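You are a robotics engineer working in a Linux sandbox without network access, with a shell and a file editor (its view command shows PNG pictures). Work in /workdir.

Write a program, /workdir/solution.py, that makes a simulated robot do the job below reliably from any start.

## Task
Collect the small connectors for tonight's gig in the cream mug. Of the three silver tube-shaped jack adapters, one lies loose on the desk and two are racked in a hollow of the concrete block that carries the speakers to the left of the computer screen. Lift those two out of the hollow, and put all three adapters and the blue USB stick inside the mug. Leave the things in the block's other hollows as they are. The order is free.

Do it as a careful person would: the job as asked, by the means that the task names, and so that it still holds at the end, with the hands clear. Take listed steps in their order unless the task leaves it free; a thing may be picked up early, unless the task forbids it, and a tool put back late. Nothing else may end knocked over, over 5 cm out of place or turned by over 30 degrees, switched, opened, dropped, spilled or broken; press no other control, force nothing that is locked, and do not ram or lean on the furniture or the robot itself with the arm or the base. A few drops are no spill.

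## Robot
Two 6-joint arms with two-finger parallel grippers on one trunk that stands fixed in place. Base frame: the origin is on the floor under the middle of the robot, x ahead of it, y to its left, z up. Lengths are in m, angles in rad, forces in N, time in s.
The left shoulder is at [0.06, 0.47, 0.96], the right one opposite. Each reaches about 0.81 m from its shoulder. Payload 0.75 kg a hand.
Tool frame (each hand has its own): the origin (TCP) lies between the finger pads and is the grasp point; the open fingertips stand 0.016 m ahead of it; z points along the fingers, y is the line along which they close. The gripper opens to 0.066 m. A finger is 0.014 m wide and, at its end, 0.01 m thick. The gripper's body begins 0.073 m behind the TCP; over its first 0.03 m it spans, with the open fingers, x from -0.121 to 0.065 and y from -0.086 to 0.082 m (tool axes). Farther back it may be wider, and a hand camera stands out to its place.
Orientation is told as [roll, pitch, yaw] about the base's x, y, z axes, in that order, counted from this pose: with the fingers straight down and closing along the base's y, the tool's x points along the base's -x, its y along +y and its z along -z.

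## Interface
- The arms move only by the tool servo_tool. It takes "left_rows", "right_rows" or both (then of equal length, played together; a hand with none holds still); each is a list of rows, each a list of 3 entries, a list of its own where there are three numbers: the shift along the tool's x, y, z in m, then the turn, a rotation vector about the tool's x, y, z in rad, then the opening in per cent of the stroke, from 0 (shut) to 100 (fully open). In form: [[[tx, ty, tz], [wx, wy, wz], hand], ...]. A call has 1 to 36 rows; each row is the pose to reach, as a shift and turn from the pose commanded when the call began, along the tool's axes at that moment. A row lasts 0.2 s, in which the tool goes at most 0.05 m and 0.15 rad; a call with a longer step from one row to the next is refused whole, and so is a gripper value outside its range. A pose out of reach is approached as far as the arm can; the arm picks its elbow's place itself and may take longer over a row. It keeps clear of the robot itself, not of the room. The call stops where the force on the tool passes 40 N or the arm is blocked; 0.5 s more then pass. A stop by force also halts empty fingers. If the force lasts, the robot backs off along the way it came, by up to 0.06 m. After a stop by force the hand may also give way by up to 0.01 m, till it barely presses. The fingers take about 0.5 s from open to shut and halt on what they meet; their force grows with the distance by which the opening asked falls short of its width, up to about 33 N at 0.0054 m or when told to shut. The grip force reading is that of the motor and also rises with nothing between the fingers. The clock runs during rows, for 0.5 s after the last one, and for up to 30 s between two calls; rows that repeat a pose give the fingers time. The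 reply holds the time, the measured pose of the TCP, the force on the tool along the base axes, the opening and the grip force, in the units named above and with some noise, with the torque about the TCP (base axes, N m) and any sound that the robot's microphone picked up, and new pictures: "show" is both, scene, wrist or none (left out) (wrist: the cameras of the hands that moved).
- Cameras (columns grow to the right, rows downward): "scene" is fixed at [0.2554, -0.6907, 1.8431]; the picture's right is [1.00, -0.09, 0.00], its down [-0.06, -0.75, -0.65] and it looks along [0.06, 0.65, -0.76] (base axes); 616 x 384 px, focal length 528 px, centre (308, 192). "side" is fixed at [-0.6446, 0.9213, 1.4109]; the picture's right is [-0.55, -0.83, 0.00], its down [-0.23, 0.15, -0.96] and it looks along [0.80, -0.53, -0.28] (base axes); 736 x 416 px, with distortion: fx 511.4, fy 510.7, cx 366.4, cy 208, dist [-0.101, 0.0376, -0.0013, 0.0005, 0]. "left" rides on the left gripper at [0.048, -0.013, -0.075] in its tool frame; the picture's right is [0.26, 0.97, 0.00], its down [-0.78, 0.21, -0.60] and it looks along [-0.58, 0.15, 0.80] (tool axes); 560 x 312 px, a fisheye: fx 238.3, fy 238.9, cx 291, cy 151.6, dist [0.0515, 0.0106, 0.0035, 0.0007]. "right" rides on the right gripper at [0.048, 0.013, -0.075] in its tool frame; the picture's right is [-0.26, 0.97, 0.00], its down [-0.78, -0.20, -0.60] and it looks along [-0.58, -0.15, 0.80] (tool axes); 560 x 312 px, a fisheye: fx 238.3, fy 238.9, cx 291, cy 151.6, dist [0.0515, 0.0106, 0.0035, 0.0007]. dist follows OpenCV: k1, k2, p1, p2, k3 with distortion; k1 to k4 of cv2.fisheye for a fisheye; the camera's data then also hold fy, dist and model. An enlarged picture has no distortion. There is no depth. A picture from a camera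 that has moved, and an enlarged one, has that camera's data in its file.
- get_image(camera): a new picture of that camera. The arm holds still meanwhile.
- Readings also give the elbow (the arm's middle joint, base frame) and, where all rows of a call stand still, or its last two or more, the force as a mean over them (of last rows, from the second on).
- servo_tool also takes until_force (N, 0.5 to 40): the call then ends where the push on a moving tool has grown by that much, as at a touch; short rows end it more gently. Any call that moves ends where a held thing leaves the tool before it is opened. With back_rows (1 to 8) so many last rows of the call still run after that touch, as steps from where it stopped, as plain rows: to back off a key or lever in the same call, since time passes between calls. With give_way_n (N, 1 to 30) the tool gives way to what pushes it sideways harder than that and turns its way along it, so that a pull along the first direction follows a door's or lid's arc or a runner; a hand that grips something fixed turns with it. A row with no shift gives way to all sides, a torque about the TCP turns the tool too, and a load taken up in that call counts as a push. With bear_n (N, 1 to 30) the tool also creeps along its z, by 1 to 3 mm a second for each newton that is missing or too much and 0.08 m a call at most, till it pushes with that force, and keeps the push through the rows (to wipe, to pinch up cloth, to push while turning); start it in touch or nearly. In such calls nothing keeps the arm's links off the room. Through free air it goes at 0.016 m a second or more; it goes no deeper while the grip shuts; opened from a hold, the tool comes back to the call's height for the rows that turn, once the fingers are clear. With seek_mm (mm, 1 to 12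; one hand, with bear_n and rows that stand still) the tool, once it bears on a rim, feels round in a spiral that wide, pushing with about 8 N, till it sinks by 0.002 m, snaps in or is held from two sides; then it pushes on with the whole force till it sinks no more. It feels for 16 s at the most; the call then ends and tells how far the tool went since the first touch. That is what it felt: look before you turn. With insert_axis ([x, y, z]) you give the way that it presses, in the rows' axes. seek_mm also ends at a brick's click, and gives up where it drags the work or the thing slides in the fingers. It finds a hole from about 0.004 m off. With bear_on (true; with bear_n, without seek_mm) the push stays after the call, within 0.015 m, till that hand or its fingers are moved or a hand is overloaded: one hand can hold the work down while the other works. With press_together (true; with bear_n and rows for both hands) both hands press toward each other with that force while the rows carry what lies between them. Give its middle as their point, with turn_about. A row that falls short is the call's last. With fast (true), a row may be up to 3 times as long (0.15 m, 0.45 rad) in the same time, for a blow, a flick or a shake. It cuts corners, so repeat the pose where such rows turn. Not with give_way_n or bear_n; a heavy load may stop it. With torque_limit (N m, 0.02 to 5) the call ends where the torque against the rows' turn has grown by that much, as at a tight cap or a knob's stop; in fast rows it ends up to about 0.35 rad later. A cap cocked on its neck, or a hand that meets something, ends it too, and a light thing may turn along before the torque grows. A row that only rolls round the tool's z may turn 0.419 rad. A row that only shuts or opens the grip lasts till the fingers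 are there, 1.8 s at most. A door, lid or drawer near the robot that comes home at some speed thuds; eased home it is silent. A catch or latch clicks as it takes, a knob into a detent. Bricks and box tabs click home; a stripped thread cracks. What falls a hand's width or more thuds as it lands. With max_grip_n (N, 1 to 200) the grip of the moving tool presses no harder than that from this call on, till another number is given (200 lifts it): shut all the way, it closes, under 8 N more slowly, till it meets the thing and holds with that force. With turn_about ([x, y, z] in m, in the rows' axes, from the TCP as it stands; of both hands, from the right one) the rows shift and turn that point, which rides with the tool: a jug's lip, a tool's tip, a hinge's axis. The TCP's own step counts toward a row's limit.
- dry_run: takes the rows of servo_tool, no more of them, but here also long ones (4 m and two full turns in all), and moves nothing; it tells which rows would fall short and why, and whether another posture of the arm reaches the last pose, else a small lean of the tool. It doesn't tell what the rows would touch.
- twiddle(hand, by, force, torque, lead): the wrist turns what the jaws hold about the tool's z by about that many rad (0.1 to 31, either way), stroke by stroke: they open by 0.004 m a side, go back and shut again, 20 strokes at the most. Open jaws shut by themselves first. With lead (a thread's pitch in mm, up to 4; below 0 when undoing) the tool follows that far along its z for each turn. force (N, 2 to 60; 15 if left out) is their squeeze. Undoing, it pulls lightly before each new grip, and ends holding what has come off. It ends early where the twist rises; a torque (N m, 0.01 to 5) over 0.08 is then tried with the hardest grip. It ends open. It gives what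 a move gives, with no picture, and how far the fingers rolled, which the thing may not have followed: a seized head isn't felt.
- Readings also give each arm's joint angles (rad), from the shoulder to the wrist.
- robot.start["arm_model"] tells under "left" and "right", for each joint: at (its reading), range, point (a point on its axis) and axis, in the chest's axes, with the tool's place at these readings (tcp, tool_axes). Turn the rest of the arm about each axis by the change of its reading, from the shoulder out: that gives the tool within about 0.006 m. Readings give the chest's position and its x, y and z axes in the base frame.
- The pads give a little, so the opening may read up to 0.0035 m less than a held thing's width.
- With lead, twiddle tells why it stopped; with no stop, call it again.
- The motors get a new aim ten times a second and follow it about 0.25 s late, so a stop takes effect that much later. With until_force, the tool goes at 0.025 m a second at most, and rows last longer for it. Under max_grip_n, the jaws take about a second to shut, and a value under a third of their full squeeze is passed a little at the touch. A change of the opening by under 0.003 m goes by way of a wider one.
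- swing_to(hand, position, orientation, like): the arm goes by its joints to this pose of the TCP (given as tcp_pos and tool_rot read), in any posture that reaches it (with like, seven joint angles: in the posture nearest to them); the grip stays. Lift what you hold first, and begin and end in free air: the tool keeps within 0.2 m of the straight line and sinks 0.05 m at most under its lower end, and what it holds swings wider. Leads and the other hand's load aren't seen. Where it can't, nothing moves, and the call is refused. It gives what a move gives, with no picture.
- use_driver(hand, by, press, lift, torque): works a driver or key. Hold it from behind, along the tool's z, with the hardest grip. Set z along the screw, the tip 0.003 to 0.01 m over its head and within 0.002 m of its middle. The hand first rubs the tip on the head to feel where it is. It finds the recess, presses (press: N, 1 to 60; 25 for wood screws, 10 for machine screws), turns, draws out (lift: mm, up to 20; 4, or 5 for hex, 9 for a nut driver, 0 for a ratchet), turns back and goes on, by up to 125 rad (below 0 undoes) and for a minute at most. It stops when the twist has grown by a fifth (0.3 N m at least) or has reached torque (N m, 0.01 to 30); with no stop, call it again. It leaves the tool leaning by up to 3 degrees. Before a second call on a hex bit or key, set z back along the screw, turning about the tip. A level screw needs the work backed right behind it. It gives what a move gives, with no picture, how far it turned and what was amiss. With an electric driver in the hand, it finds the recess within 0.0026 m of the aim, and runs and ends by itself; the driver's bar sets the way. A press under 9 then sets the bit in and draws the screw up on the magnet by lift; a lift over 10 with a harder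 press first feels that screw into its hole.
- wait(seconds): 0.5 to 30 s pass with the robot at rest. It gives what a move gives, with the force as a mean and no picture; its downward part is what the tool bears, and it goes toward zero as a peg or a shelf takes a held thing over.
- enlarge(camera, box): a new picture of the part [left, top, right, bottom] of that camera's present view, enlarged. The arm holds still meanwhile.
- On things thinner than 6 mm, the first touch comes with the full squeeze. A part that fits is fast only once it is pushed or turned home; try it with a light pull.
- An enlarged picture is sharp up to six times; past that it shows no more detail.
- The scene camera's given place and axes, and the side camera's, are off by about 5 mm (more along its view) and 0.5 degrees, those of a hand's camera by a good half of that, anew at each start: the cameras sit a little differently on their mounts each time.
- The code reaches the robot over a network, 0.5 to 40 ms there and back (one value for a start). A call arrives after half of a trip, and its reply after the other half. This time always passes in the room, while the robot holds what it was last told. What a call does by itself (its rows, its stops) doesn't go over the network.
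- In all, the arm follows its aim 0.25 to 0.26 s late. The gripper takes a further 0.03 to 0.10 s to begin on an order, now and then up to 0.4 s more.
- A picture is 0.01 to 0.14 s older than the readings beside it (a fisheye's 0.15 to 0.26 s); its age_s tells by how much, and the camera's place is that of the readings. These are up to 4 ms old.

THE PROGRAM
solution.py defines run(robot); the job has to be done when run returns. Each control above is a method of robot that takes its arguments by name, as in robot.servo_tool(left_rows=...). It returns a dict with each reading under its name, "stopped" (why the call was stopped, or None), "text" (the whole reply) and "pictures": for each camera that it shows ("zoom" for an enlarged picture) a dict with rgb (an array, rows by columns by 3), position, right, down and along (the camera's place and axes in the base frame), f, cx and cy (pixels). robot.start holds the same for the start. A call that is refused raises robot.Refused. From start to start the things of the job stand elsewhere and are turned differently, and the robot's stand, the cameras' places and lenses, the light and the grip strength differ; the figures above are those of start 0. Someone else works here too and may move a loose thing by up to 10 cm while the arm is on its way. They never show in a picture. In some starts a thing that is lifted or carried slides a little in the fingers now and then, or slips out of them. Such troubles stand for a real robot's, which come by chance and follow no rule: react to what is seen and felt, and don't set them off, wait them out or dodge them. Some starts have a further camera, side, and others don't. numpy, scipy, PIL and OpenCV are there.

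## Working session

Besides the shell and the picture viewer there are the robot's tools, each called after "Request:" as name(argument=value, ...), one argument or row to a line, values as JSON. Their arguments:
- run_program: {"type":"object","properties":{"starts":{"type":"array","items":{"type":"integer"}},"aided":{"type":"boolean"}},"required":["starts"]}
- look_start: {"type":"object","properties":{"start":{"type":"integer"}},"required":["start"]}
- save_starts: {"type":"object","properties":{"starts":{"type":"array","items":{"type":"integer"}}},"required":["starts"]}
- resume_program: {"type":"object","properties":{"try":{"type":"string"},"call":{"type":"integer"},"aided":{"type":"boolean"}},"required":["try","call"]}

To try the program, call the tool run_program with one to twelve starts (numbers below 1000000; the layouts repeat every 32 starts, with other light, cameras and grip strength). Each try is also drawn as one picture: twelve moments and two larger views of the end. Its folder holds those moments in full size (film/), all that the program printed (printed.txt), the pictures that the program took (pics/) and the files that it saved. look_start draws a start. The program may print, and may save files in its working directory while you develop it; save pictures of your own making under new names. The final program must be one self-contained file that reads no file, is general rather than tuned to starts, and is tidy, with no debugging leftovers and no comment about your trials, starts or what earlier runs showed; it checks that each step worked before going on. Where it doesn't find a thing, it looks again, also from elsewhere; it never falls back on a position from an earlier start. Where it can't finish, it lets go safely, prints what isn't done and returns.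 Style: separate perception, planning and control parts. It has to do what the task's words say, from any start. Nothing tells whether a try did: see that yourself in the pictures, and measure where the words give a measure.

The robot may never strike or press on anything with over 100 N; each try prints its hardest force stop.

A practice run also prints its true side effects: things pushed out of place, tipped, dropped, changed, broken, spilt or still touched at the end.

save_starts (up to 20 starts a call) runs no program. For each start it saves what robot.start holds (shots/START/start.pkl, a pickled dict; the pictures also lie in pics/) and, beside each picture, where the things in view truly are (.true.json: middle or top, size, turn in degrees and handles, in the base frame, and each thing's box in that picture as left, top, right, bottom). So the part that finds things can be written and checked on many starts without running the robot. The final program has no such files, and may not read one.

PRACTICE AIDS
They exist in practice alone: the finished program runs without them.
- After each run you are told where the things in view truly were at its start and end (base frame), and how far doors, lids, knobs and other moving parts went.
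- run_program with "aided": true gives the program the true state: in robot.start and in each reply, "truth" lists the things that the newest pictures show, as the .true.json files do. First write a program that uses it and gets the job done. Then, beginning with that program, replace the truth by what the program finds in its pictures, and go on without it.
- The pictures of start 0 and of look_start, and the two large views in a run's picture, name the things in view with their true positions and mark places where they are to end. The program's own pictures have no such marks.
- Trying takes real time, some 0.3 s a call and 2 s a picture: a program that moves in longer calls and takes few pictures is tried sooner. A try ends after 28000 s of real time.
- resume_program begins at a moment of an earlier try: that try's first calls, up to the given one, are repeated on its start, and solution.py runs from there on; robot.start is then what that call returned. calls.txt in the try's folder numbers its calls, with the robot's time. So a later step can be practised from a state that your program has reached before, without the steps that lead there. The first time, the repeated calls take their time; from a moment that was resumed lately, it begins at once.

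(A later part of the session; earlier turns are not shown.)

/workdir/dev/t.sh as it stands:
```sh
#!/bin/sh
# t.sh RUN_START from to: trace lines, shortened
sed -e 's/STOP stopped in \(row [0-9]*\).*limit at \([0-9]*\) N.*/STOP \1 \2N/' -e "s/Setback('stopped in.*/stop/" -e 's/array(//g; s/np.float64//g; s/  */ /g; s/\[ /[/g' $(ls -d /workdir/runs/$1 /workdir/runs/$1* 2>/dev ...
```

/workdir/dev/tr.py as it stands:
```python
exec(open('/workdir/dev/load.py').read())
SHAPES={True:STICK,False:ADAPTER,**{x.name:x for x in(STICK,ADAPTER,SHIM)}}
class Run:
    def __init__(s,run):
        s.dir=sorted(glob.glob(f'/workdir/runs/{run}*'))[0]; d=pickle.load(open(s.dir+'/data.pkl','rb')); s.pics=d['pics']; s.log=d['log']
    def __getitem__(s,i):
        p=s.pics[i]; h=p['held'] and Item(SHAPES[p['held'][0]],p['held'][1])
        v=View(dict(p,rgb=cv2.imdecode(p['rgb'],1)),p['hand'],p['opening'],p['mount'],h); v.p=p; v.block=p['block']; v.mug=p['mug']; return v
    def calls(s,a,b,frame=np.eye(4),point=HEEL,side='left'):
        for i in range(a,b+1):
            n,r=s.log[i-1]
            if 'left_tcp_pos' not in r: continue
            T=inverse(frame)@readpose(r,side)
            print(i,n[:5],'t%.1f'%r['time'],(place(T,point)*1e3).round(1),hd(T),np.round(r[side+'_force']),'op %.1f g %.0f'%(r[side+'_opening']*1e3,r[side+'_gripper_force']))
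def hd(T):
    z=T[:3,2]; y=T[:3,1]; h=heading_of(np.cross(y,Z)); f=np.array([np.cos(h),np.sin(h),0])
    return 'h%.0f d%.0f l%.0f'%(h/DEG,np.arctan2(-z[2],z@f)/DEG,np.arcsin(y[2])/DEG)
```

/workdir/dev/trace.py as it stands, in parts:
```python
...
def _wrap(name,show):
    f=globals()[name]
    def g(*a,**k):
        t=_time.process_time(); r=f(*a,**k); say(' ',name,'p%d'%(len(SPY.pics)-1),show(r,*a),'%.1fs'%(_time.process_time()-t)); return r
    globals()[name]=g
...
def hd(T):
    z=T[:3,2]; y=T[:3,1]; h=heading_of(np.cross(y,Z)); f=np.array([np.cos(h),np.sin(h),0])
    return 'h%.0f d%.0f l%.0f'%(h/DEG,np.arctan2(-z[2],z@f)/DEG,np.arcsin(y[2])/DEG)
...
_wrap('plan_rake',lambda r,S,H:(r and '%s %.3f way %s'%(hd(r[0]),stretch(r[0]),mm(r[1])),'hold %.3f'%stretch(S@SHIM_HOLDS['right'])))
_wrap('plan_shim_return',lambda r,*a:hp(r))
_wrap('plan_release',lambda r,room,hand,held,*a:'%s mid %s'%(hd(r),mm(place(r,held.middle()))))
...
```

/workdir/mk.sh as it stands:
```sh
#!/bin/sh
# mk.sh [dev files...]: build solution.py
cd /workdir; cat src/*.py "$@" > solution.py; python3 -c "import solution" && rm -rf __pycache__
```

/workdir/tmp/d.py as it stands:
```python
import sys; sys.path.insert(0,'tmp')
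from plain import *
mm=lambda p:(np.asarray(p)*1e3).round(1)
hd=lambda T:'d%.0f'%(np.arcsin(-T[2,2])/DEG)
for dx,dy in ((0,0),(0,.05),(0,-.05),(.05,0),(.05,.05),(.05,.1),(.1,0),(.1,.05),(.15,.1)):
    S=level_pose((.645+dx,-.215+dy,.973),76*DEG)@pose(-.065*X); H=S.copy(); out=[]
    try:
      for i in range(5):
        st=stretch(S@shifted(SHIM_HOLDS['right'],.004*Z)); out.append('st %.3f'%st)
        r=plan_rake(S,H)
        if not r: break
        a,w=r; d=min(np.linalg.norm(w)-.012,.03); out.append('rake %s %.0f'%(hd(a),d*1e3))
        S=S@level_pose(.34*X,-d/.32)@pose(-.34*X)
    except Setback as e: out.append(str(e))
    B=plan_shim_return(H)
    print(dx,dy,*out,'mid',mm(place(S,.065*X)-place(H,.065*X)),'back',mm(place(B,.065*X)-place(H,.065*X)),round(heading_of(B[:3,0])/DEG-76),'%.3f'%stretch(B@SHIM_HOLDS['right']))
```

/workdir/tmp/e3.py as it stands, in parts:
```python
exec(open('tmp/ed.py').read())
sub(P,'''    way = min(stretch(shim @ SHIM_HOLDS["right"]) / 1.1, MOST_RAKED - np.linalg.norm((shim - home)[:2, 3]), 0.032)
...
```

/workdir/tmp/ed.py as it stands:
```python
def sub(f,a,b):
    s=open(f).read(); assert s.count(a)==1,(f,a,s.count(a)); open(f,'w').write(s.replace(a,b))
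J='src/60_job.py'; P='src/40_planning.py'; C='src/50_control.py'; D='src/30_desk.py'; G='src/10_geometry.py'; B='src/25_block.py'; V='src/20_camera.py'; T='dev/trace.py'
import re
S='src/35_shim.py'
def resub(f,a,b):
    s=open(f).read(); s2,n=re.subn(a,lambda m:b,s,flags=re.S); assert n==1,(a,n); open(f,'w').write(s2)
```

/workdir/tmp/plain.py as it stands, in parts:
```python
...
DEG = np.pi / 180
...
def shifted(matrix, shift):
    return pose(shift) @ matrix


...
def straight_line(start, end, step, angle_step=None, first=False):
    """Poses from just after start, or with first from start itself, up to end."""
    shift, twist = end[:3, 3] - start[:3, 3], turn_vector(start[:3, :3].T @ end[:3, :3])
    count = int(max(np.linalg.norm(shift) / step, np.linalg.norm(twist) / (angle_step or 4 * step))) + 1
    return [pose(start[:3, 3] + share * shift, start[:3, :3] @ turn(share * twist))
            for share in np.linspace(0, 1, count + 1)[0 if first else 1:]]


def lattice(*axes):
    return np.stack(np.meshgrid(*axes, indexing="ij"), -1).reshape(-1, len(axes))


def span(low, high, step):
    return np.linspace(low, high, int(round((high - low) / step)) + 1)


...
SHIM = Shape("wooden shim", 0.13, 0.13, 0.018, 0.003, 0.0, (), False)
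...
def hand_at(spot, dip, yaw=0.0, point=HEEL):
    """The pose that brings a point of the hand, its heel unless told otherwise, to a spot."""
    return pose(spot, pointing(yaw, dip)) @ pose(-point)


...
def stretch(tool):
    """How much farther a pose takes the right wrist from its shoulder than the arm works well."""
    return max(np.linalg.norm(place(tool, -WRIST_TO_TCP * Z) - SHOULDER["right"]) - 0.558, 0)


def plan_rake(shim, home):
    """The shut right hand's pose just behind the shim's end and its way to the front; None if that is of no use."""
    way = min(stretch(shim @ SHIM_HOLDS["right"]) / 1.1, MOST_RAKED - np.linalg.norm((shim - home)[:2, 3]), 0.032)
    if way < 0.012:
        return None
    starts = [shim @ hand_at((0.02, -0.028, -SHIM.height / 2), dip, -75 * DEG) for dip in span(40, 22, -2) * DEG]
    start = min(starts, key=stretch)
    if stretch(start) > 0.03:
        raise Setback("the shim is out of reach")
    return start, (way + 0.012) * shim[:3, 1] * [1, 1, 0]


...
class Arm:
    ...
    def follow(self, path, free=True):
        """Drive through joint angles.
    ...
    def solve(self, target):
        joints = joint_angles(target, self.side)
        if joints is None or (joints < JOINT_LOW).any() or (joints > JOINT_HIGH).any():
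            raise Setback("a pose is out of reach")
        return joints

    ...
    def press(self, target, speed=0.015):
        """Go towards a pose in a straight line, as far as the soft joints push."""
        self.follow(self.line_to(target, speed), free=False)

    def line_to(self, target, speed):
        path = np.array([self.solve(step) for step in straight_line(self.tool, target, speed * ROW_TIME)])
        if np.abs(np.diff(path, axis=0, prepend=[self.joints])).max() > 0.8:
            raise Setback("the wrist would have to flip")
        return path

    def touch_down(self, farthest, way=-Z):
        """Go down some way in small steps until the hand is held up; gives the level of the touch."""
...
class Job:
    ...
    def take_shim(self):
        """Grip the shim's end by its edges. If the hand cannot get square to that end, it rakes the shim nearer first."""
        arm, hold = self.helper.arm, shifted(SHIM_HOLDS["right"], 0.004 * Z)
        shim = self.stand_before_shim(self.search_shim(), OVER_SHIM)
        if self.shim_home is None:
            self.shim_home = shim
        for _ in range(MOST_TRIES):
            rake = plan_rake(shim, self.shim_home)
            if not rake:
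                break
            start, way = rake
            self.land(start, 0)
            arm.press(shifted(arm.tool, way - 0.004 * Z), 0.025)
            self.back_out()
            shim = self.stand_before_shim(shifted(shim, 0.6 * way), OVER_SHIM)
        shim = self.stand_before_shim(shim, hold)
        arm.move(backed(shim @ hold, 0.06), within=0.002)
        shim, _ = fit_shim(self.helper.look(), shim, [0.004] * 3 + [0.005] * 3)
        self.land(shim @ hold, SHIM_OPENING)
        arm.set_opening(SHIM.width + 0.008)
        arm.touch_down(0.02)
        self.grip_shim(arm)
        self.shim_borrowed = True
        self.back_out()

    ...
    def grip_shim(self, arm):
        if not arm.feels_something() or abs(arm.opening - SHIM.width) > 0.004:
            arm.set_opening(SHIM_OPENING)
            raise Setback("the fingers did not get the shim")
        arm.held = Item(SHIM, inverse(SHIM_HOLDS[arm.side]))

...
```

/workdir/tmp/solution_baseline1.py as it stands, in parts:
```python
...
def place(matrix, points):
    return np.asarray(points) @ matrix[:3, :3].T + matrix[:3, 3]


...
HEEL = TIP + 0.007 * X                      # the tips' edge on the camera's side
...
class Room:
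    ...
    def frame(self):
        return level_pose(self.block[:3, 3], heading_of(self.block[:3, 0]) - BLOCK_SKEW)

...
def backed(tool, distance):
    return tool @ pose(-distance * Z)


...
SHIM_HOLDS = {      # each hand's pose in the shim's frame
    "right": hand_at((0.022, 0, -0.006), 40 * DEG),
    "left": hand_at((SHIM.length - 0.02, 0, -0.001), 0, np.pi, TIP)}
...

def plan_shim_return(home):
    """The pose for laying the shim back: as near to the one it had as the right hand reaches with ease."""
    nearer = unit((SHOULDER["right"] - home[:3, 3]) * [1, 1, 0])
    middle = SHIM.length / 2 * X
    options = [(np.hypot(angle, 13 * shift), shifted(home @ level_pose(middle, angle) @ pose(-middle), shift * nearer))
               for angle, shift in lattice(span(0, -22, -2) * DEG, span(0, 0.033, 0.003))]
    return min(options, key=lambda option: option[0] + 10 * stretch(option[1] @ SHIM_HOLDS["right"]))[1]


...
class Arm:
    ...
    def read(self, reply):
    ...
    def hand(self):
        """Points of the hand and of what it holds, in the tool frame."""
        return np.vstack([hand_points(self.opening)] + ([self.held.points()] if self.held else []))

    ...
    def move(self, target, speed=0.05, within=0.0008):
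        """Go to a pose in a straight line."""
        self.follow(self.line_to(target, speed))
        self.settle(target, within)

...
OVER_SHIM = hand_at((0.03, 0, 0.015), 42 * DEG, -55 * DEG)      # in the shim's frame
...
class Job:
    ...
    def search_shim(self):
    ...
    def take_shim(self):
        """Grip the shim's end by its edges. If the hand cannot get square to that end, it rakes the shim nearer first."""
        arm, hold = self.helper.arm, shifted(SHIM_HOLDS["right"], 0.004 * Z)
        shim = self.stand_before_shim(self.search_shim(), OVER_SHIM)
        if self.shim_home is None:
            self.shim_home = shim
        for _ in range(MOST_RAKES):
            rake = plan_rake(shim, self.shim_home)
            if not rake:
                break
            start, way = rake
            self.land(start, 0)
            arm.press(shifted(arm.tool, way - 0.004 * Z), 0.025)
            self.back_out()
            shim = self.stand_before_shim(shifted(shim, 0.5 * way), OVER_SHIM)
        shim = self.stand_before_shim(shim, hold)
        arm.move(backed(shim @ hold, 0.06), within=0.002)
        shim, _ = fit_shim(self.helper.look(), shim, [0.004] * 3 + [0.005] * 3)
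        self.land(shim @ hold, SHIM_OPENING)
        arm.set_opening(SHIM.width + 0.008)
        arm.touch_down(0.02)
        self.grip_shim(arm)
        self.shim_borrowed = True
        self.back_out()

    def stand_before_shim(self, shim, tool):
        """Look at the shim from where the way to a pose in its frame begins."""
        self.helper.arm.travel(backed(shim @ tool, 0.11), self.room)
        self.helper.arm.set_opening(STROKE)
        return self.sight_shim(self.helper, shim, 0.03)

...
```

```bash
cd /workdir && python3 dev/mklabs.py 045_start233:92:2 043_start217:70:3 045_start230:51:3:h 039_start190:41:3:h >/dev/null; cat > dev/s.sh <<'EOF'
#!/bin/sh
# shim-related lines of a trace
dev/t.sh $1 ${2:-0} ${3:-9999} 400 | sed 's/j\[[^]]* 8[0-9][0-9]\] y[-0-9]* t[0-9]* *//g; s/[mul]\[[^]]*\] y[-0-9]* t[0-9]* *//g; s/ [0-9.]*s$//; s/ | in hand.*//' | grep "shim\|stroke\|faces\|rake\|EXC\|STOP\|SOUND" | grep -v "follow_shim" | sed 's/ 0\.[12][0-9]\[[^]]*\]//g' | cut -c1-${4:-150}
EOF
chmod +x dev/s.sh
```

```text
(no output)
```

Request:
resume_program(
  try="045_start233",
  call=92,
  aided=true,
)

```text
start 233: the program ran to its end; ended at 1253 s after 592 calls; force stops 0; side effects: none; picture: runs/061_start233/film.png
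truly, at the start (base frame, m): jack adapter middle [0.692, 0.333, 1.0], turned -58.0 degrees; mug middle [0.485, 0.039, 0.847], turned -140.0 degrees; jack adapter middle [0.714, 0.3, 1.0], turned -60.0 degrees; jack adapter middle [0.524, 0.18, 0.806], turned -90.0 degrees; usb stick middle [0.596, 0.12, 0.804], turned -90.0 degrees; ctrl key middle [0.49, -0.239, 0.807], slid to -0.0 (shut 0.0, open 0.002); piano f 2 key middle [0.441, -0.069, 0.73], turned to -0.0 degrees (shut 0.0, open 3.0); piano g 2 key middle [0.442, -0.093, 0.73], turned to -0.0 degrees (shut 0.0, open 3.0); piano e 2 key middle [0.442, -0.047, 0.73], turned to -0.0 degrees (shut 0.0, open 3.0); piano a 2 key middle [0.442, -0.117, 0.73], turned to -0.0 degrees (shut 0.0, open 3.0); fn key middle [0.489, -0.263, 0.807], slid to -0.0 (shut 0.0, open 0.002); piano b 2 key middle [0.441, -0.141, 0.73], turned to -0.0 degrees (shut 0.0, open 3.0); piano d 2 key middle [0.443, -0.022, 0.731], turned to -0.0 degrees (shut 0.0, open 3.0); shift key middle [0.508, -0.249, 0.809], slid to -0.0 (shut 0.0, open 0.002); piano c 2 key middle [0.442, 0.002, 0.73], turned to -0.0 degrees (shut 0.0, open 3.0); piano c 3 key middle [0.442, -0.163, 0.73], turned to -0.0 degrees (shut 0.0, open 3.0)
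truly, at the end (base frame, m): jack adapter middle [0.756, 0.321, 1.0], turned -71.0 degrees; mug middle [0.485, 0.039, 0.847], turned -140.0 degrees; jack adapter middle [0.5, 0.039, 0.812], turned -86.0 degrees; jack adapter middle [0.511, 0.059, 0.815], turned -124.0 degrees; usb stick middle [0.504, 0.052, 0.823], turned -96.0 degrees; recorder play button middle [0.618, 0.31, 0.875], slid to -0.0 (shut 0.0, open 0.002); recorder check button middle [0.614, 0.328, 0.875], slid to -0.0 (shut 0.0, open 0.002); recorder record button middle [0.622, 0.292, 0.875], slid to -0.0 (shut 0.0, open 0.002); recorder new button middle [0.61, 0.346, 0.875], slid to -0.0 (shut 0.0, open 0.002); recorder power button middle [0.606, 0.364, 0.875], slid to -0.0 (shut 0.0, open 0.002); portable recorder middle [0.638, 0.333, 0.848], turned -78.0 degrees; pocket tuner middle [0.761, 0.226, 1.013], turned -59.0 degrees; piano c 2 key middle [0.442, 0.002, 0.73], turned to -0.0 degrees (shut 0.0, open 3.0); right key middle [0.482, -0.549, 0.807], slid to -0.0 (shut 0.0, open 0.002); down key middle [0.482, -0.53, 0.807], slid to -0.0 (shut 0.0, open 0.002); pad 0 key middle [0.481, -0.581, 0.807], slid to -0.0 (shut 0.0, open 0.002)
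truly, parts that move: ctrl key slides from 0 (shut) to 2 (open) mm: -0 at the start, -0 to -0 on the way, -0 at the end; piano f 2 key turns from 0 (shut) to 3 (open) degrees: -0 at the start, -0 to -0 on the way, -0 at the end; piano g 2 key turns from 0 (shut) to 3 (open) degrees: -0 at the start, -0 to -0 on the way, -0 at the end; piano e 2 key turns from 0 (shut) to 3 (open) degrees: -0 at the start, -0 to -0 on the way, -0 at the end; piano a 2 key turns from 0 (shut) to 3 (open) degrees: -0 at the start, -0 to -0 on the way, -0 at the end; fn key slides from 0 (shut) to 2 (open) mm: -0 at the start, -0 to -0 on the way, -0 at the end; piano b 2 key turns from 0 (shut) to 3 (open) degrees: -0 at the start, -0 to -0 on the way, -0 at the end; piano d 2 key turns from 0 (shut) to 3 (open) degrees: -0 at the start, -0 to -0 on the way, -0 at the end
045_start233:92:2
Setback: a pose is out of reach
Setback: a pose is out of reach
Setback: a pose is out of reach
Setback: a pose is out of reach
Setback: a pose is out of reach
A jack adapter is in the mug.
A USB stick is in the mug.
Not seen to go into the mug: 1 x jack adapter.
Still in the hollow, out of the fingers' reach: 1 x jack adapter.
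```

Request:
resume_program(
  try="043_start217",
  call=70,
  aided=true,
)

```text
start 217: the program ran to its end; ended at 886 s after 433 calls; force stops 0; side effects: none; picture: runs/062_start217/film.png
truly, at the start (base frame, m): jack adapter middle [0.692, 0.283, 1.0], turned -58.0 degrees; mug middle [0.48, -0.059, 0.847], turned 102.0 degrees; jack adapter middle [0.714, 0.25, 1.0], turned -60.0 degrees; jack adapter middle [0.524, 0.13, 0.806], turned -90.0 degrees; usb stick middle [0.596, 0.07, 0.804], turned -90.0 degrees; ctrl key middle [0.49, -0.289, 0.807], slid to -0.0 (shut 0.0, open 0.002); fn key middle [0.489, -0.313, 0.807], slid to -0.0 (shut 0.0, open 0.002); shift key middle [0.508, -0.299, 0.809], slid to -0.0 (shut 0.0, open 0.002); caps key middle [0.526, -0.295, 0.81], slid to -0.0 (shut 0.0, open 0.002); alt key middle [0.489, -0.336, 0.807], slid to -0.0 (shut 0.0, open 0.002); piano a 2 key middle [0.442, -0.167, 0.73], turned to -0.0 degrees (shut 0.0, open 3.0); z key middle [0.507, -0.329, 0.809], slid to -0.0 (shut 0.0, open 0.002); piano g 2 key middle [0.442, -0.142, 0.73], turned to -0.0 degrees (shut 0.0, open 3.0); piano b 2 key middle [0.441, -0.19, 0.73], turned to -0.0 degrees (shut 0.0, open 3.0); piano f 2 key middle [0.441, -0.119, 0.73], turned to -0.0 degrees (shut 0.0, open 3.0); piano c 3 key middle [0.442, -0.213, 0.73], turned to -0.0 degrees (shut 0.0, open 3.0)
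truly, at the end (base frame, m): jack adapter middle [0.474, -0.093, 0.813], turned 51.0 degrees; mug middle [0.48, -0.06, 0.847], turned 102.0 degrees; jack adapter middle [0.48, -0.081, 0.813], turned 52.0 degrees; jack adapter middle [0.5, -0.067, 0.813], turned -153.0 degrees; usb stick middle [0.477, -0.08, 0.831], turned 42.0 degrees; recorder new button middle [0.61, 0.296, 0.875], slid to -0.0 (shut 0.0, open 0.002); recorder power button middle [0.606, 0.314, 0.875], slid to -0.0 (shut 0.0, open 0.002); recorder check button middle [0.614, 0.278, 0.875], slid to -0.0 (shut 0.0, open 0.002); recorder play button middle [0.618, 0.26, 0.875], slid to -0.0 (shut 0.0, open 0.002); recorder record button middle [0.622, 0.242, 0.875], slid to -0.0 (shut 0.0, open 0.002); portable recorder middle [0.638, 0.283, 0.848], turned -78.0 degrees; left key middle [0.483, -0.561, 0.807], slid to -0.0 (shut 0.0, open 0.002); down key middle [0.482, -0.58, 0.807], slid to -0.0 (shut 0.0, open 0.002); ctrl key middle [0.484, -0.529, 0.807], slid to -0.0 (shut 0.0, open 0.002); pocket tuner middle [0.761, 0.176, 1.013], turned -59.0 degrees; right key middle [0.482, -0.599, 0.807], slid to -0.0 (shut 0.0, open 0.002)
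truly, parts that move: ctrl key slides from 0 (shut) to 2 (open) mm: -0 at the start, -0 to -0 on the way, -0 at the end; fn key slides from 0 (shut) to 2 (open) mm: -0 at the start, -0 to -0 on the way, -0 at the end; shift key slides from 0 (shut) to 2 (open) mm: -0 at the start, -0 to -0 on the way, -0 at the end; caps key slides from 0 (shut) to 2 (open) mm: -0 at the start, -0 to -0 on the way, -0 at the end; alt key slides from 0 (shut) to 2 (open) mm: -0 at the start, -0 to -0 on the way, -0 at the end; piano a 2 key turns from 0 (shut) to 3 (open) degrees: -0 at the start, -0 to -0 on the way, -0 at the end; z key slides from 0 (shut) to 2 (open) mm: -0 at the start, -0 to -0 on the way, -0 at the end; piano g 2 key turns from 0 (shut) to 3 (open) degrees: -0 at the start, -0 to -0 on the way, -0 at the end
043_start217:70:3
A jack adapter is in the mug.
Setback: the fingers did not get the shim
A jack adapter is in the mug.
A jack adapter is in the mug.
A USB stick is in the mug.
All four connectors are in the mug.
```

```bash
cd /workdir; dev/s.sh 061; echo; dev/s.sh 062
```

```text
15 find_barrel_faces p6 0.74[55.4 -16.3 6.4] 0.31[58.8 -21.6 6. ] j[756 321 1000] y-71 t90
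18 take_shim
21 find_shim p7 [734.5 -221.9 991.1] h79.5 p-4.5 r0.5 0.99
25 sight_shim p9 [737.1 -226. 987.5] h80.2 p-3.8 r-2.8
25 plan_rake p9 ('h5 d20 l-4 0.017 way [-43.3 7.4 -0. ]', 'hold 0.124')
46 sight_shim p11 [731. -217.8 982.8] h78.0 p-2.1 r-5.5
46 plan_rake p11 ('h3 d17 l-3 0.012 way [-42.9 8.9 -0. ]', 'hold 0.106')
70 sight_shim p13 [735.4 -212.7 979.5] h80.4 p-0.6 r-7.3
70 plan_rake p13 ('h5 d15 l-2 0.010 way [-43. 7.2 -0. ]', 'hold 0.108')
84 sight_shim p15 [724.3 -214.4 986.1] h76.6 p-2.7 r-6.3
84 plan_rake p15 ('h2 d17 l-4 0.010 way [-42.6 9.9 -0. ]', 'hold 0.097')
106 sight_shim p17 [721.5 -212.9 988.6] h76.7 p-2.9 r-5.1
106 EXC in take_shim Setback('a pose is out of reach')
106 take_shim
109 find_shim p18 [722.1 -217.3 985.7] h74.8 p-3.0 r-0.2 0.99
113 sight_shim p20 [720.8 -219. 986.1] h75.3 p-2.9 r-3.8
113 plan_rake p20 ('h0 d19 l-4 0.011 way [-42.5 11. -0. ]', 'hold 0.096')
128 sight_shim p22 [723.4 -213.5 987.3] h76.8 p-2.7 r-4.7
128 plan_rake p22 ('h2 d18 l-4 0.012 way [-42.7 9.8 -0. ]', 'hold 0.100')
149 sight_shim p24 [722.3 -213.7 985.1] h76.6 p-1.8 r-5.8
149 plan_rake p24 ('h2 d17 l-3 0.008 way [-42.6 10. -0. ]', 'hold 0.095')
165 sight_shim p26 [724.5 -211.9 983.6] h77.3 p-1.5 r-6.3
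165 plan_rake p26 ('h2 d16 l-3 0.009 way [-42.7 9.5 -0. ]', 'hold 0.096')
179 sight_shim p28 [718.3 -212.1 987.2] h75.9 p-2.4 r-5.7
179 EXC in take_shim Setback('a pose is out of reach')
179 take_shim
182 find_shim p29 [721.1 -216.3 981.7] h75.0 p-1.7 r-1.1 0.97
186 sight_shim p31 [708.5 -218.5 991. ] h72.1 p-4.4 r-2.3
186 plan_rake p31 ('h-3 d21 l-5 0.011 way [-41.9 13.4 -0. ]', 'hold 0.086')
201 sight_shim p33 [707.7 -212.9 994.7] h72.4 p-4.5 r-2.3
201 plan_rake p33 ('h-3 d21 l-5 0.013 way [-41.7 13.1 -0. ]', 'hold 0.088')
225 sight_shim p35 [718.5 -213.2 989.1] h75.3 p-2.6 r-3.9
225 plan_rake p35 ('h0 d19 l-3 0.011 way [-42.5 11. -0. ]', 'hold 0.095')
239 sight_shim p37 [724. -212.9 983.7] h77.3 p-1.4 r-5.9
239 plan_rake p37 ('h2 d17 l-3 0.008 way [-42.7 9.5 -0. ]', 'hold 0.096')
252 sight_shim p39 [718.4 -212.2 987. ] h75.8 p-2.5 r-5.5
252 EXC in take_shim Setback('a pose is out of reach')
252 take_shim
255 find_shim p40 [717.1 -216.6 985.2] h73.5 p-2.9 r-0.4 0.99
259 sight_shim p42 [712.7 -217.6 988.6] h73.4 p-3.5 r-3.1
259 plan_rake p42 ('h-2 d20 l-4 0.010 way [-42.1 12.4 -0. ]', 'hold 0.088')
274 sight_shim p44 [716.1 -212.7 989. ] h75.0 p-2.9 r-4.1
274 plan_rake p44 ('h-0 d19 l-4 0.010 way [-42.4 11.2 -0. ]', 'hold 0.092')
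297 sight_shim p46 [720.5 -212.4 983.4] h76.6 p-1.0 r-6.0
297 plan_rake p46 ('h2 d16 l-2 0.006 way [-42.6 10.1 -0. ]', 'hold 0.091')
312 sight_shim p48 [703.2 -211.7 991.4] h72.0 p-3.8 r-4.1
312 plan_rake p48 ('h-3 d19 l-5 0.007 way [-37.3 11.9 -0. ]', 'hold 0.077')
335 sight_shim p50 [699.7 -207.9 990.7] h71.3 p-3.1 r-3.8
335 EXC in take_shim Setback('a pose is out of reach')
335 take_shim
340 find_shim p51 [699.7 -214.2 985.8] h70.0 p-3.1 r-0.7 1.00
344 sight_shim p53 [702.9 -211.4 986.2] h72.1 p-2.3 r-4.0
344 plan_rake p53 ('h-3 d19 l-3 0.004 way [-36.9 11.8 -0. ]', 'hold 0.073')
363 sight_shim p55 [695.7 -206. 989. ] h70.7 p-2.8 r-4.4
363 plan_rake p55 ('h-4 d18 l-4 0.004 way [-28.3 9.8 -0. ]', 'hold 0.066')
384 sight_shim p57 [703.9 -205.2 983.9] h73.4 p-0.8 r-5.9
384 plan_rake p57 ('h-2 d17 l-2 0.001 way [-35.2 10.4 -0. ]', 'hold 0.071')
403 sight_shim p59 [694.8 -204.2 990.6] h72.2 p-3.2 r-4.6
403 plan_rake p59 ('h-3 d18 l-4 0.001 way [-27. 8.6 -0. ]', 'hold 0.069')
424 sight_shim p61 [705.1 -203.3 984.3] h75.4 p-1.2 r-5.8
424 EXC in take_shim Setback('a pose is out of reach')
439 find_barrel_faces p68 0.74[51.9 -16. 5.8] 0.30[110.5 -9.2 7. ] 0.30[53.9 -21.6 6.5] j[756 321 1000] y-71 t90
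564 find_barrel_faces p96 0.75[55.4 -16.1 5.7] 0.33[52.8 -21.2 6.2] 0.30[105.6 -1.4 5.9] j[756 321 1000] y-71 t90
583 find_barrel_faces p105 0.74[54.6 -16.3 5.9] 0.32[53.5 -21.3 6.5] 0.30[98. -1.9 5.8] j[756 321 1000] y-71 t90

15 find_barrel_faces p6 0.72[1.1 19.7 6.7] 0.62[62.3 -31.4 6.2] j[692 283 1000] y-58 t90 j[772 265 1000] y-62 t90
39 SOUND ['heard: thud']
54 find_barrel_faces p17 0.60[64.9 -31.7 6.6] j[772 265 1000] y-62 t90
57 take_shim
61 find_shim p18 [742.7 -276.6 964.6] h81.3 p3.5 r1.5 0.94
65 sight_shim p20 [735.9 -275.5 969.4] h78.7 p1.3 r-0.1
65 plan_rake p20 ('h4 d24 l1 0.000 way [-43.1 8.6 -0. ]', 'hold 0.108')
81 sight_shim p22 [712.3 -270.3 970.1] h73.5 p1.2 r-0.1
81 plan_rake p22 ('h-1 d30 l1 0.000 way [-42.2 12.5 -0. ]', 'hold 0.074')
97 sight_shim p24 [690.6 -262.8 970.7] h68.4 p1.0 r-0.0
97 plan_rake p24 ('h-7 d32 l1 0.000 way [-26.9 10.7 -0. ]', 'hold 0.044')
115 sight_shim p26 [681.3 -259.6 972.6] h66.3 p0.5 r0.6
115 plan_rake p26 (None, 'hold 0.033')
119 sight_shim p28 [679.6 -256.2 970.7] h65.1 p0.6 r0.1
133 EXC in grip_shim Setback('the fingers did not get the shim')
135 take_shim
139 find_shim p30 [682.1 -259.3 970.1] h66.1 p1.0 r0.5 1.00
143 sight_shim p32 [682.5 -259.8 971.9] h66.6 p0.8 r0.4
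143 plan_rake p32 (None, 'hold 0.034')
147 sight_shim p34 [680.1 -255.3 969.8] h65.1 p0.7 r-0.2
162 grip_shim p35 op 16.9 j[772 265 1000] y-62 t90 w[706 -202 974] y-116 t0 
164 pass_shim
171 sight_shim p37 [329.3 -71.8 1103.5] h87.5 p3.4 r1.7
174 sight_shim p39 [331.2 -72. 1104.3] h87.4 p3.4 r3.0
178 sight_shim p41 [331.6 -71.7 1104. ] h87.4 p3.4 r3.5
182 grip_shim p41 op 16.8 j[772 265 1000] y-62 t90 w[333 -8 1101] y-91 t5
196 find_barrel_faces p48 0.58[64.1 -31.8 5.4] j[772 265 1000] y-62 t90 w[597 209 1040] y28 t19
197 sight_held_shim p49 [-0.3 0.3 126.4 127.1 -0.1 -127.4]
197 plan_stroke p49 [('h-2 d13 l0', [96.4, -29. , 18.1]), 'slope 13.1'), ('h-4 d18 l0', [96.6, -29. , 8.1]), 'slope 18.1'), ('h-4 d18 l0', [38.5, -29.
227 find_barrel_faces p60 0.52[17.9 -33.5 6.3] j[731 243 1000] y-61 t90 w[597 210 1039] y29 t19
228 sight_held_shim p61 [-1.2 0.9 125.7 127.3 -0.4 -127.1]
228 plan_stroke p61 [('h-2 d20 l0', [50.4, -29. , 18.1]), 'slope 19.9'), ('h-2 d20 l0', [50.4, -29. , 8.1]), 'slope 19.9'), ('h-2 d20 l0', [22. , -29.
260 find_barrel_faces p72 0.54[-6.4 -33.9 6.6] j[709 230 1000] y-63 t90 w[594 208 1039] y28 t19
260 pass_shim
268 sight_shim p74 [331.4 -64.8 1078.5] h92.5 p12.5 r-1.0
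271 sight_shim p76 [330.6 -67.5 1081.6] h92.2 p11.8 r-2.3
276 sight_shim p78 [330.2 -68.9 1081.9] h92.2 p11.6 r-3.4
280 grip_shim p78 op 17.0 j[709 230 1000] y-63 t90 w[330 -6 1095] y-89 t12
282 lay_shim_back
282 plan_shim_return p78 [681.3 -275.2 969.4] h56.7 p1.2 r0.4
306 find_barrel_faces p85 0.62[-6.8 -34. 6.6] j[709 230 1000] y-63 t90
340 SOUND ['heard: thud']
354 find_barrel_faces p98
```

```bash
cd /workdir && cat > tmp/a.py <<'EOF'
exec(open('dev/tr.py').read())
R=Run('061'); R.calls(30,44,side='right'); print(); R=Run('062'); R.calls(70,78,side='right'); print(); R.calls(120,134,side='right')
EOF
python3 tmp/a.py | cut -c1-100
```

```text
30 servo t221.9 [ 765.  -212.2  991.1] h5 d21 l-5 [5. 4. 4.] op 0.0 g 17
31 servo t223.2 [ 765.6 -212.2  992.2] h5 d20 l-5 [1. 0. 2.] op 0.0 g 17
32 servo t224.5 [ 764.8 -212.3  986.9] h5 d21 l-4 [-10.  -6.   2.] op 0.0 g 17
33 servo t225.9 [ 764.1 -213.3  981.7] h5 d21 l-4 [-3. -2.  2.] op 0.0 g 17
34 servo t227.4 [ 764.  -213.7  979.5] h5 d21 l-4 [-8. -4.  3.] op 0.0 g 17
35 servo t228.8 [ 764.3 -213.7  979.5] h5 d21 l-5 [-19. -12.   3.] op 0.0 g 17
36 servo t230.1 [ 764.5 -213.4  979.2] h5 d21 l-4 [-13.  -6.   4.] op 0.0 g 17
37 servo t231.6 [ 764.8 -212.6  979. ] h5 d20 l-4 [-15.  -8.   5.] op 0.0 g 17
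38 servo t233.4 [ 765.4 -212.1  978.8] h5 d20 l-5 [-4. -1.  5.] op 0.0 g 17
39 servo t235.3 [ 765.3 -211.7  978.5] h5 d20 l-4 [-8. -6.  5.] op 0.0 g 17
40 servo t238.2 [ 719.8 -204.4  976.2] h6 d19 l-4 [13.  6. -6.] op 0.0 g 17
41 servo t240.4 [ 717.4 -202.6  983.4] h6 d20 l-4 [-1. -2. -2.] op 0.0 g 16
42 servo t242.3 [ 676.9 -204.7 1023.6] h6 d20 l-4 [11.  8. -2.] op 0.0 g 17
43 servo t247.1 [ 642.4 -222.9 1073.4] h25 d42 l-5 [-9. -5. -8.] op 0.0 g 17
44 servo t248.7 [ 642.4 -223.  1073.9] h25 d42 l-5 [-7. -4. -8.] op 66.1 g 0

70 servo t257.0 [ 767.3 -260.7  976.6] h4 d23 l1 [0. 1. 4.] op 0.0 g 21
71 servo t258.3 [ 767.2 -259.9  975.5] h4 d24 l1 [-10.  -6.   4.] op 0.0 g 21
72 servo t259.8 [ 766.8 -261.   972.9] h4 d23 l1 [4. 2. 5.] op 0.0 g 21
73 servo t261.3 [ 767.  -259.9  972.7] h4 d23 l1 [-1.  1.  5.] op 0.0 g 21
74 servo t263.1 [ 767.5 -260.   972.5] h4 d23 l1 [5. 3. 8.] op 0.0 g 21
75 servo t266.0 [ 725.9 -252.4  973.7] h4 d22 l1 [20.  8. -6.] op 0.0 g 21
76 servo t267.9 [ 725.1 -251.2  982.5] h5 d22 l1 [-5. -1. -1.] op 0.0 g 21
77 servo t269.8 [ 689.6 -254.9 1026.6] h5 d23 l2 [ 3.  2. -3.] op 0.0 g 21
78 servo t274.6 [ 643.2 -277.  1058.2] h24 d41 l1 [6. 3. 2.] op 0.0 g 21

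120 servo t351.8 [ 670.6 -280.4 1005.1] h65 d39 l0 [26.  1.  5.] op 65.8 g 0
121 servo t353.3 [ 669.2 -277.7 1010.1] h65 d39 l-0 [ 2.  0. -2.] op 65.8 g 0
122 servo t354.8 [ 669.8 -277.9 1011.4] h66 d39 l-1 [9. 1. 2.] op 65.8 g 0
124 servo t356.2 [ 670.3 -278.5 1010.3] h65 d39 l-1 [22.  1.  4.] op 39.8 g 0
125 servo t358.5 [ 686.2 -237.9  993.9] h65 d39 l-1 [-19.  -1.  -5.] op 39.8 g 0
126 servo t360.0 [ 688.3 -237.6  990.2] h65 d39 l-0 [20.  4.  5.] op 39.8 g 0
127 servo t361.6 [ 687.3 -237.7  980.9] h65 d40 l1 [-5. -1. -4.] op 39.8 g 0
128 servo t363.1 [ 688.1 -237.9  976.7] h65 d40 l1 [-7. -1. -2.] op 39.8 g 0
129 servo t364.4 [ 688.8 -237.8  978.6] h65 d40 l1 [-2. -0.  0.] op 39.8 g 0
130 servo t365.7 [ 688.6 -237.4  976.5] h65 d40 l1 [10.  0.  5.] op 25.6 g 0
131 servo t367.2 [ 688.7 -237.2  977.5] h65 d40 l1 [-12.  -1.  -1.] op 25.6 g 0
132 servo t368.5 [ 690.1 -236.5  974.7] h64 d39 l1 [16.  2.  5.] op 0.0 g 21
133 servo t370.7 [ 690.1 -236.3  975.1] h64 d39 l1 [-4. -0. -1.] op 40.2 g 0
134 servo t372.4 [ 690.6 -236.9  987.6] h64 d39 l1 [-15.  -1.  -5.] op 40.2 g 0
```

```bash
cd /workdir && cat > tmp/e4.py <<'EOF'
exec(open('tmp/ed.py').read())
sub(P,'''    starts = [shim @ hand_at((0.02, -0.028, -SHIM.height / 2), dip, -75 * DEG) for dip in span(40, 22, -2) * DEG]
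''','''    starts = [shim @ hand_at((0.02, -0.026, -SHIM.height / 2), dip, yaw)
              for dip, yaw in lattice(span(40, 26, -2), (-75, -60)) * DEG]
''')
sub(P,'if stretch(start) > 0.03:','if stretch(start) > 0.036:')
sub(C,'''    def line_to(self, target, speed):
''','''    def bear_down(self, way=np.zeros(3)):
        """Press on what the hand stands on, and slide some way over it."""
        start = shifted(self.tool, -0.008 * Z)
        self.follow([self.solve(step) for step in straight_line(start, shifted(start, way), 0.005, first=True)], False)

    def line_to(self, target, speed):
''')
sub(J,'''            arm.press(shifted(arm.tool, way - 0.004 * Z), 0.025)
''','''            arm.bear_down(way)
''')
sub(J,'''        arm.touch_down(0.02)
        self.grip_shim(arm)''','''        arm.bear_down()
        self.grip_shim(arm)''')
EOF
python3 tmp/e4.py; cat src/*.py > tmp/plain.py; sed -i "s/'rake %s %.0f'%(hd(a),d\*1e3)/'rake %s %.3f %.0f'%(hd(a),stretch(a),d*1e3)/" tmp/d.py; python3 tmp/d.py; rm -rf tmp/__pycache__;  python3 dev/mklabs.py 045_start233:92:2 043_start217:70:3 045_start230:51:3:h 039_start190:41:3:h >/dev/null
```

```text
0 0 st 0.003 mid [0. 0. 0.] back [0. 0. 0.] 0 0.002
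0 0.05 st 0.010 mid [0. 0. 0.] back [-2.8 -1.2  0. ] -2 0.000
0 -0.05 st 0.000 mid [0. 0. 0.] back [0. 0. 0.] 0 0.000
0.05 0 st 0.051 rake d40 0.000 30 st 0.011 mid [-24.7   7.4   0. ] back [-5.7 -1.8  0. ] -14 0.001
0.05 0.05 st 0.057 rake d38 0.000 30 st 0.019 mid [-24.7   7.4   0. ] back [-11.2  -4.4   0. ] -16 0.000
0.05 0.1 st 0.068 rake d32 0.000 30 st 0.032 rake d38 0.000 30 st 0.000 mid [-48.6  17.1   0. ] back [-13.6  -6.4   0. ] -20 0.001
0.1 0 st 0.099 rake d28 0.000 30 st 0.059 rake d36 0.000 30 st 0.021 mid [-48.6  17.1   0. ] back [-31.7  -9.1   0. ] -22 0.002
0.1 0.05 st 0.105 rake d26 0.008 30 st 0.066 rake d30 0.000 30 st 0.031 mid [-48.6  17.1   0. ] back [-31.  -11.2   0. ] -22 0.012
0.15 0.1 st 0.162 the shim is out of reach mid [0. 0. 0.] back [-30.6 -12.4   0. ] -22 0.071
```

Request:
resume_program(
  try="045_start233",
  call=92,
  aided=true,
)

```text
start 233: the program ran to its end; ended at 783 s after 327 calls; force stops 0; side effects: none; picture: runs/063_start233/film.png
truly, at the start (base frame, m): jack adapter middle [0.692, 0.333, 1.0], turned -58.0 degrees; mug middle [0.485, 0.039, 0.847], turned -140.0 degrees; jack adapter middle [0.714, 0.3, 1.0], turned -60.0 degrees; jack adapter middle [0.524, 0.18, 0.806], turned -90.0 degrees; usb stick middle [0.596, 0.12, 0.804], turned -90.0 degrees; ctrl key middle [0.49, -0.239, 0.807], slid to -0.0 (shut 0.0, open 0.002); piano f 2 key middle [0.441, -0.069, 0.73], turned to -0.0 degrees (shut 0.0, open 3.0); piano g 2 key middle [0.442, -0.093, 0.73], turned to -0.0 degrees (shut 0.0, open 3.0); piano e 2 key middle [0.442, -0.047, 0.73], turned to -0.0 degrees (shut 0.0, open 3.0); piano a 2 key middle [0.442, -0.117, 0.73], turned to -0.0 degrees (shut 0.0, open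 3.0); fn key middle [0.489, -0.263, 0.807], slid to -0.0 (shut 0.0, open 0.002); piano b 2 key middle [0.441, -0.141, 0.73], turned to -0.0 degrees (shut 0.0, open 3.0); piano d 2 key middle [0.443, -0.022, 0.731], turned to -0.0 degrees (shut 0.0, open 3.0); shift key middle [0.508, -0.249, 0.809], slid to -0.0 (shut 0.0, open 0.002); piano c 2 key middle [0.442, 0.002, 0.73], turned to -0.0 degrees (shut 0.0, open 3.0); piano c 3 key middle [0.442, -0.163, 0.73], turned to -0.0 degrees (shut 0.0, open 3.0)
truly, at the end (base frame, m): jack adapter middle [0.756, 0.321, 1.0], turned -71.0 degrees; mug middle [0.485, 0.039, 0.847], turned -140.0 degrees; jack adapter middle [0.498, 0.067, 0.813], turned -85.0 degrees; usb stick middle [0.499, 0.048, 0.811], turned -90.0 degrees; recorder check button middle [0.614, 0.328, 0.875], slid to -0.0 (shut 0.0, open 0.002); recorder play button middle [0.618, 0.31, 0.875], slid to -0.0 (shut 0.0, open 0.002); recorder new button middle [0.61, 0.346, 0.875], slid to -0.0 (shut 0.0, open 0.002); recorder record button middle [0.622, 0.292, 0.875], slid to -0.0 (shut 0.0, open 0.002); recorder power button middle [0.606, 0.364, 0.875], slid to -0.0 (shut 0.0, open 0.002); portable recorder middle [0.638, 0.333, 0.848], turned -78.0 degrees; pocket tuner middle [0.761, 0.226, 1.013], turned -59.0 degrees; piano c 2 key middle [0.442, 0.002, 0.73], turned to -0.0 degrees (shut 0.0, open 3.0); right key middle [0.482, -0.549, 0.807], slid to -0.0 (shut 0.0, open 0.002); down key middle [0.482, -0.53, 0.807], slid to -0.0 (shut 0.0, open 0.002); pad 0 key middle [0.481, -0.581, 0.807], slid to -0.0 (shut 0.0, open 0.002); left key middle [0.483, -0.511, 0.807], slid to -0.0 (shut 0.0, open 0.002)
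truly, parts that move: ctrl key slides from 0 (shut) to 2 (open) mm: -0 at the start, -0 to -0 on the way, -0 at the end; piano f 2 key turns from 0 (shut) to 3 (open) degrees: -0 at the start, -0 to -0 on the way, -0 at the end; piano g 2 key turns from 0 (shut) to 3 (open) degrees: -0 at the start, -0 to -0 on the way, -0 at the end; piano e 2 key turns from 0 (shut) to 3 (open) degrees: -0 at the start, -0 to -0 on the way, -0 at the end; piano a 2 key turns from 0 (shut) to 3 (open) degrees: -0 at the start, -0 to -0 on the way, -0 at the end; fn key slides from 0 (shut) to 2 (open) mm: -0 at the start, -0 to -0 on the way, -0 at the end; piano b 2 key turns from 0 (shut) to 3 (open) degrees: -0 at the start, -0 to -0 on the way, -0 at the end; piano d 2 key turns from 0 (shut) to 3 (open) degrees: -0 at the start, -0 to -0 on the way, -0 at the end
045_start233:92:2
Setback: a pose is out of reach
Setback: a pose is out of reach
Setback: a pose is out of reach
Setback: a pose is out of reach
Setback: a pose is out of reach
A jack adapter is in the mug.
Setback: the fingers did not get the USB stick
A USB stick is in the mug.
Not seen to go into the mug: 1 x jack adapter.
Still in the hollow, out of the fingers' reach: 1 x jack adapter.
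```

```bash
cd /workdir; dev/s.sh 063 | head -60
```

```text
14 find_barrel_faces p6 0.75[54.9 -16.2 6. ] 0.34[52. -21.1 7. ] j[756 321 1000] y-71 t90
17 take_shim
20 find_shim p7 [730.4 -221.6 993.5] h77.7 p-5.4 r1.6 0.96
24 sight_shim p9 [732.1 -226.2 992.9] h78.6 p-5.1 r-0.9
24 plan_rake p9 ('h19 d28 l-5 0.019 way [-43.1 8.6 -0. ]', 'hold 0.123')
45 sight_shim p11 [717.5 -218.9 991.2] h78.1 p-4.6 r-2.4
45 plan_rake p11 ('h18 d26 l-5 0.004 way [-43. 8.9 -0. ]', 'hold 0.105')
60 sight_shim p13 [729.6 -215.4 985.5] h82.3 p-2.1 r-4.7
60 plan_rake p13 ('h22 d23 l-4 0.007 way [-43.5 5.7 -0. ]', 'hold 0.116')
73 sight_shim p15 [719.1 -216.9 988.8] h79.2 p-4.0 r-4.4
73 plan_rake p15 ('h19 d24 l-6 0.001 way [-43.1 8. -0. ]', 'hold 0.103')
93 sight_shim p17 [704.2 -211.4 989. ] h77.2 p-3.6 r-4.1
93 EXC in take_shim Setback('a pose is out of reach')
93 take_shim
96 find_shim p18 [706. -214.1 985.1] h76.5 p-3.5 r-0.7 0.97
100 sight_shim p20 [696.2 -214.3 993.8] h74.6 p-5.4 r-1.3
100 plan_rake p20 ('h15 d29 l-5 0.000 way [-36.8 10.1 -0. ]', 'hold 0.084')
124 sight_shim p22 [686.8 -205.4 989.3] h75.5 p-3.5 r-3.1
124 plan_rake p22 (None, 'hold 0.071')
124 EXC in take_shim Setback('a pose is out of reach')
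124 take_shim
127 find_shim p23 [677.4 -212.9 993.3] h71.8 p-6.0 r1.5 1.00
131 sight_shim p25 [682.5 -206.7 992.8] h74.3 p-4.3 r-1.1
131 plan_rake p25 (None, 'hold 0.071')
131 EXC in take_shim Setback('a pose is out of reach')
131 take_shim
134 find_shim p26 [683.7 -211. 987. ] h73.4 p-4.2 r-0.3 1.00
138 sight_shim p28 [686.8 -206.1 988.2] h75.5 p-3.4 r-3.2
138 plan_rake p28 (None, 'hold 0.070')
138 EXC in take_shim Setback('a pose is out of reach')
138 take_shim
141 find_shim p29 [682.8 -211.4 987. ] h73.7 p-4.2 r-0.2 0.99
145 sight_shim p31 [686.3 -206.5 988.8] h75.3 p-3.5 r-3.0
145 plan_rake p31 (None, 'hold 0.070')
145 EXC in take_shim Setback('a pose is out of reach')
160 find_barrel_faces p38 0.74[55.1 -16.2 6.1] 0.31[129.9 -24.6 7. ] 0.30[132.7 -6.8 6.9] j[756 321 1000] y-71 t90
213 SOUND ['heard: thud']
243 EXC in grip Setback('the fingers did not get the USB stick')
298 find_barrel_faces p72 0.74[49.9 -15.6 5.9] 0.30[120.7 -23. 6.3] j[756 321 1000] y-71 t90
318 find_barrel_faces p81 0.74[53.6 -16.5 6.1] 0.31[134.1 -25.5 7.1] j[756 321 1000] y-71 t90
```

```bash
cd /workdir && cat > tmp/e5.py <<'EOF'
exec(open('tmp/ed.py').read())
sub(P,'''def plan_shim_return''','''def plan_shim_grip(shim):
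    """The right hand's pose at the lying shim's end, in its frame. If need be it is skewed; the grip turns the shim."""
    heel = place(SHIM_HOLDS["right"], HEEL) + 0.004 * Z
    grips = [hand_at(heel, 40 * DEG, yaw) for yaw in span(0, -27, -3) * DEG]
    return min(grips, key=lambda grip: max(stretch(shim @ grip), 0.014))


def plan_shim_return''')
sub(J,'''        arm, hold = self.helper.arm, shifted(SHIM_HOLDS["right"], 0.004 * Z)
        shim = self.stand_before_shim(self.search_shim(), OVER_SHIM)
''','''        arm, shim = self.helper.arm, self.stand_before_shim(self.search_shim(), OVER_SHIM)
''')
sub(J,'''        shim = self.stand_before_shim(shim, hold)
        arm.move(backed(shim @ hold, 0.06), within=0.002)
''','''        shim = self.stand_before_shim(shim, plan_shim_grip(shim))
        hold = plan_shim_grip(shim)
        arm.move(backed(shim @ hold, 0.06), within=0.002)
''')
sub(T,"_wrap('plan_shim_return'","_wrap('plan_shim_grip',lambda r,S:'%s %.3f'%(hd(r),stretch(S@r)))\n_wrap('plan_shim_return'")
EOF
python3 tmp/e5.py; python3 dev/mklabs.py 045_start233:92:2 043_start217:70:3 045_start230:51:3:h 039_start190:41:3:h >/dev/null; dev/t.sh 063 215 262 170
```

```text
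215 fetch_loose jack adapter
215 search jack adapter
218 find_mug p50 ([502. , 52.5, 802.2]), 0.75) 0.6s
218 find_connectors p50 4.1s
218 fetch_loose USB stick
218 search USB stick
221 find_mug p51 ([502.1, 52. , 801.9]), 0.81) 0.6s
221 find_connectors p51 0.78[598.9 125.8 808.7] h0 3.7s
222 find_connectors p52 0.80[597.9 125.8 808.7] h0 1.8s
222 plan_desk_grasp p52 h180 d110 l4 tip [29.1 -0. -0.2] op 36 gap 8 3.3s
224 find_again p53 0.89[601. 120.5 808.7] h3 0.9s
224 find_mug p53 ([502.9, 48.1, 801.4]), 0.8) 0.6s
229 find_again p54 0.90[598.9 119.1 808.7] h3 0.7s
233 find_again p55 0.57[596.9 117.8 808.7] h1 0.6s
239 touch_down p55 816.7 F [-6. 5. 2.]
240 find_again p56 0.41[592.9 119.5 821.2] h2 0.6s
243 EXC in grip Setback('the fingers did not get the USB stick')
244 fetch_loose USB stick
244 search USB stick
247 find_mug p57 ([502.2, 52.3, 801.8]), 0.8) 0.6s
247 find_connectors p57 0.69[598.9 125.8 808.3] h0 3.6s
248 find_connectors p58 0.80[597.9 125.8 808.3] h0 1.5s
248 plan_desk_grasp p58 h180 d110 l4 tip [29.1 -0. -0.2] op 36 gap 8 2.9s
250 find_again p59 0.88[601. 120.5 808.3] h3 0.8s
250 find_mug p59 ([504. , 48.5, 803. ]), 0.77) 0.5s
253 find_again p60 0.90[598.9 118.4 808.3] h3 0.5s
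255 find_again p61 0.62[597.5 117.8 808.3] h3 0.6s
```

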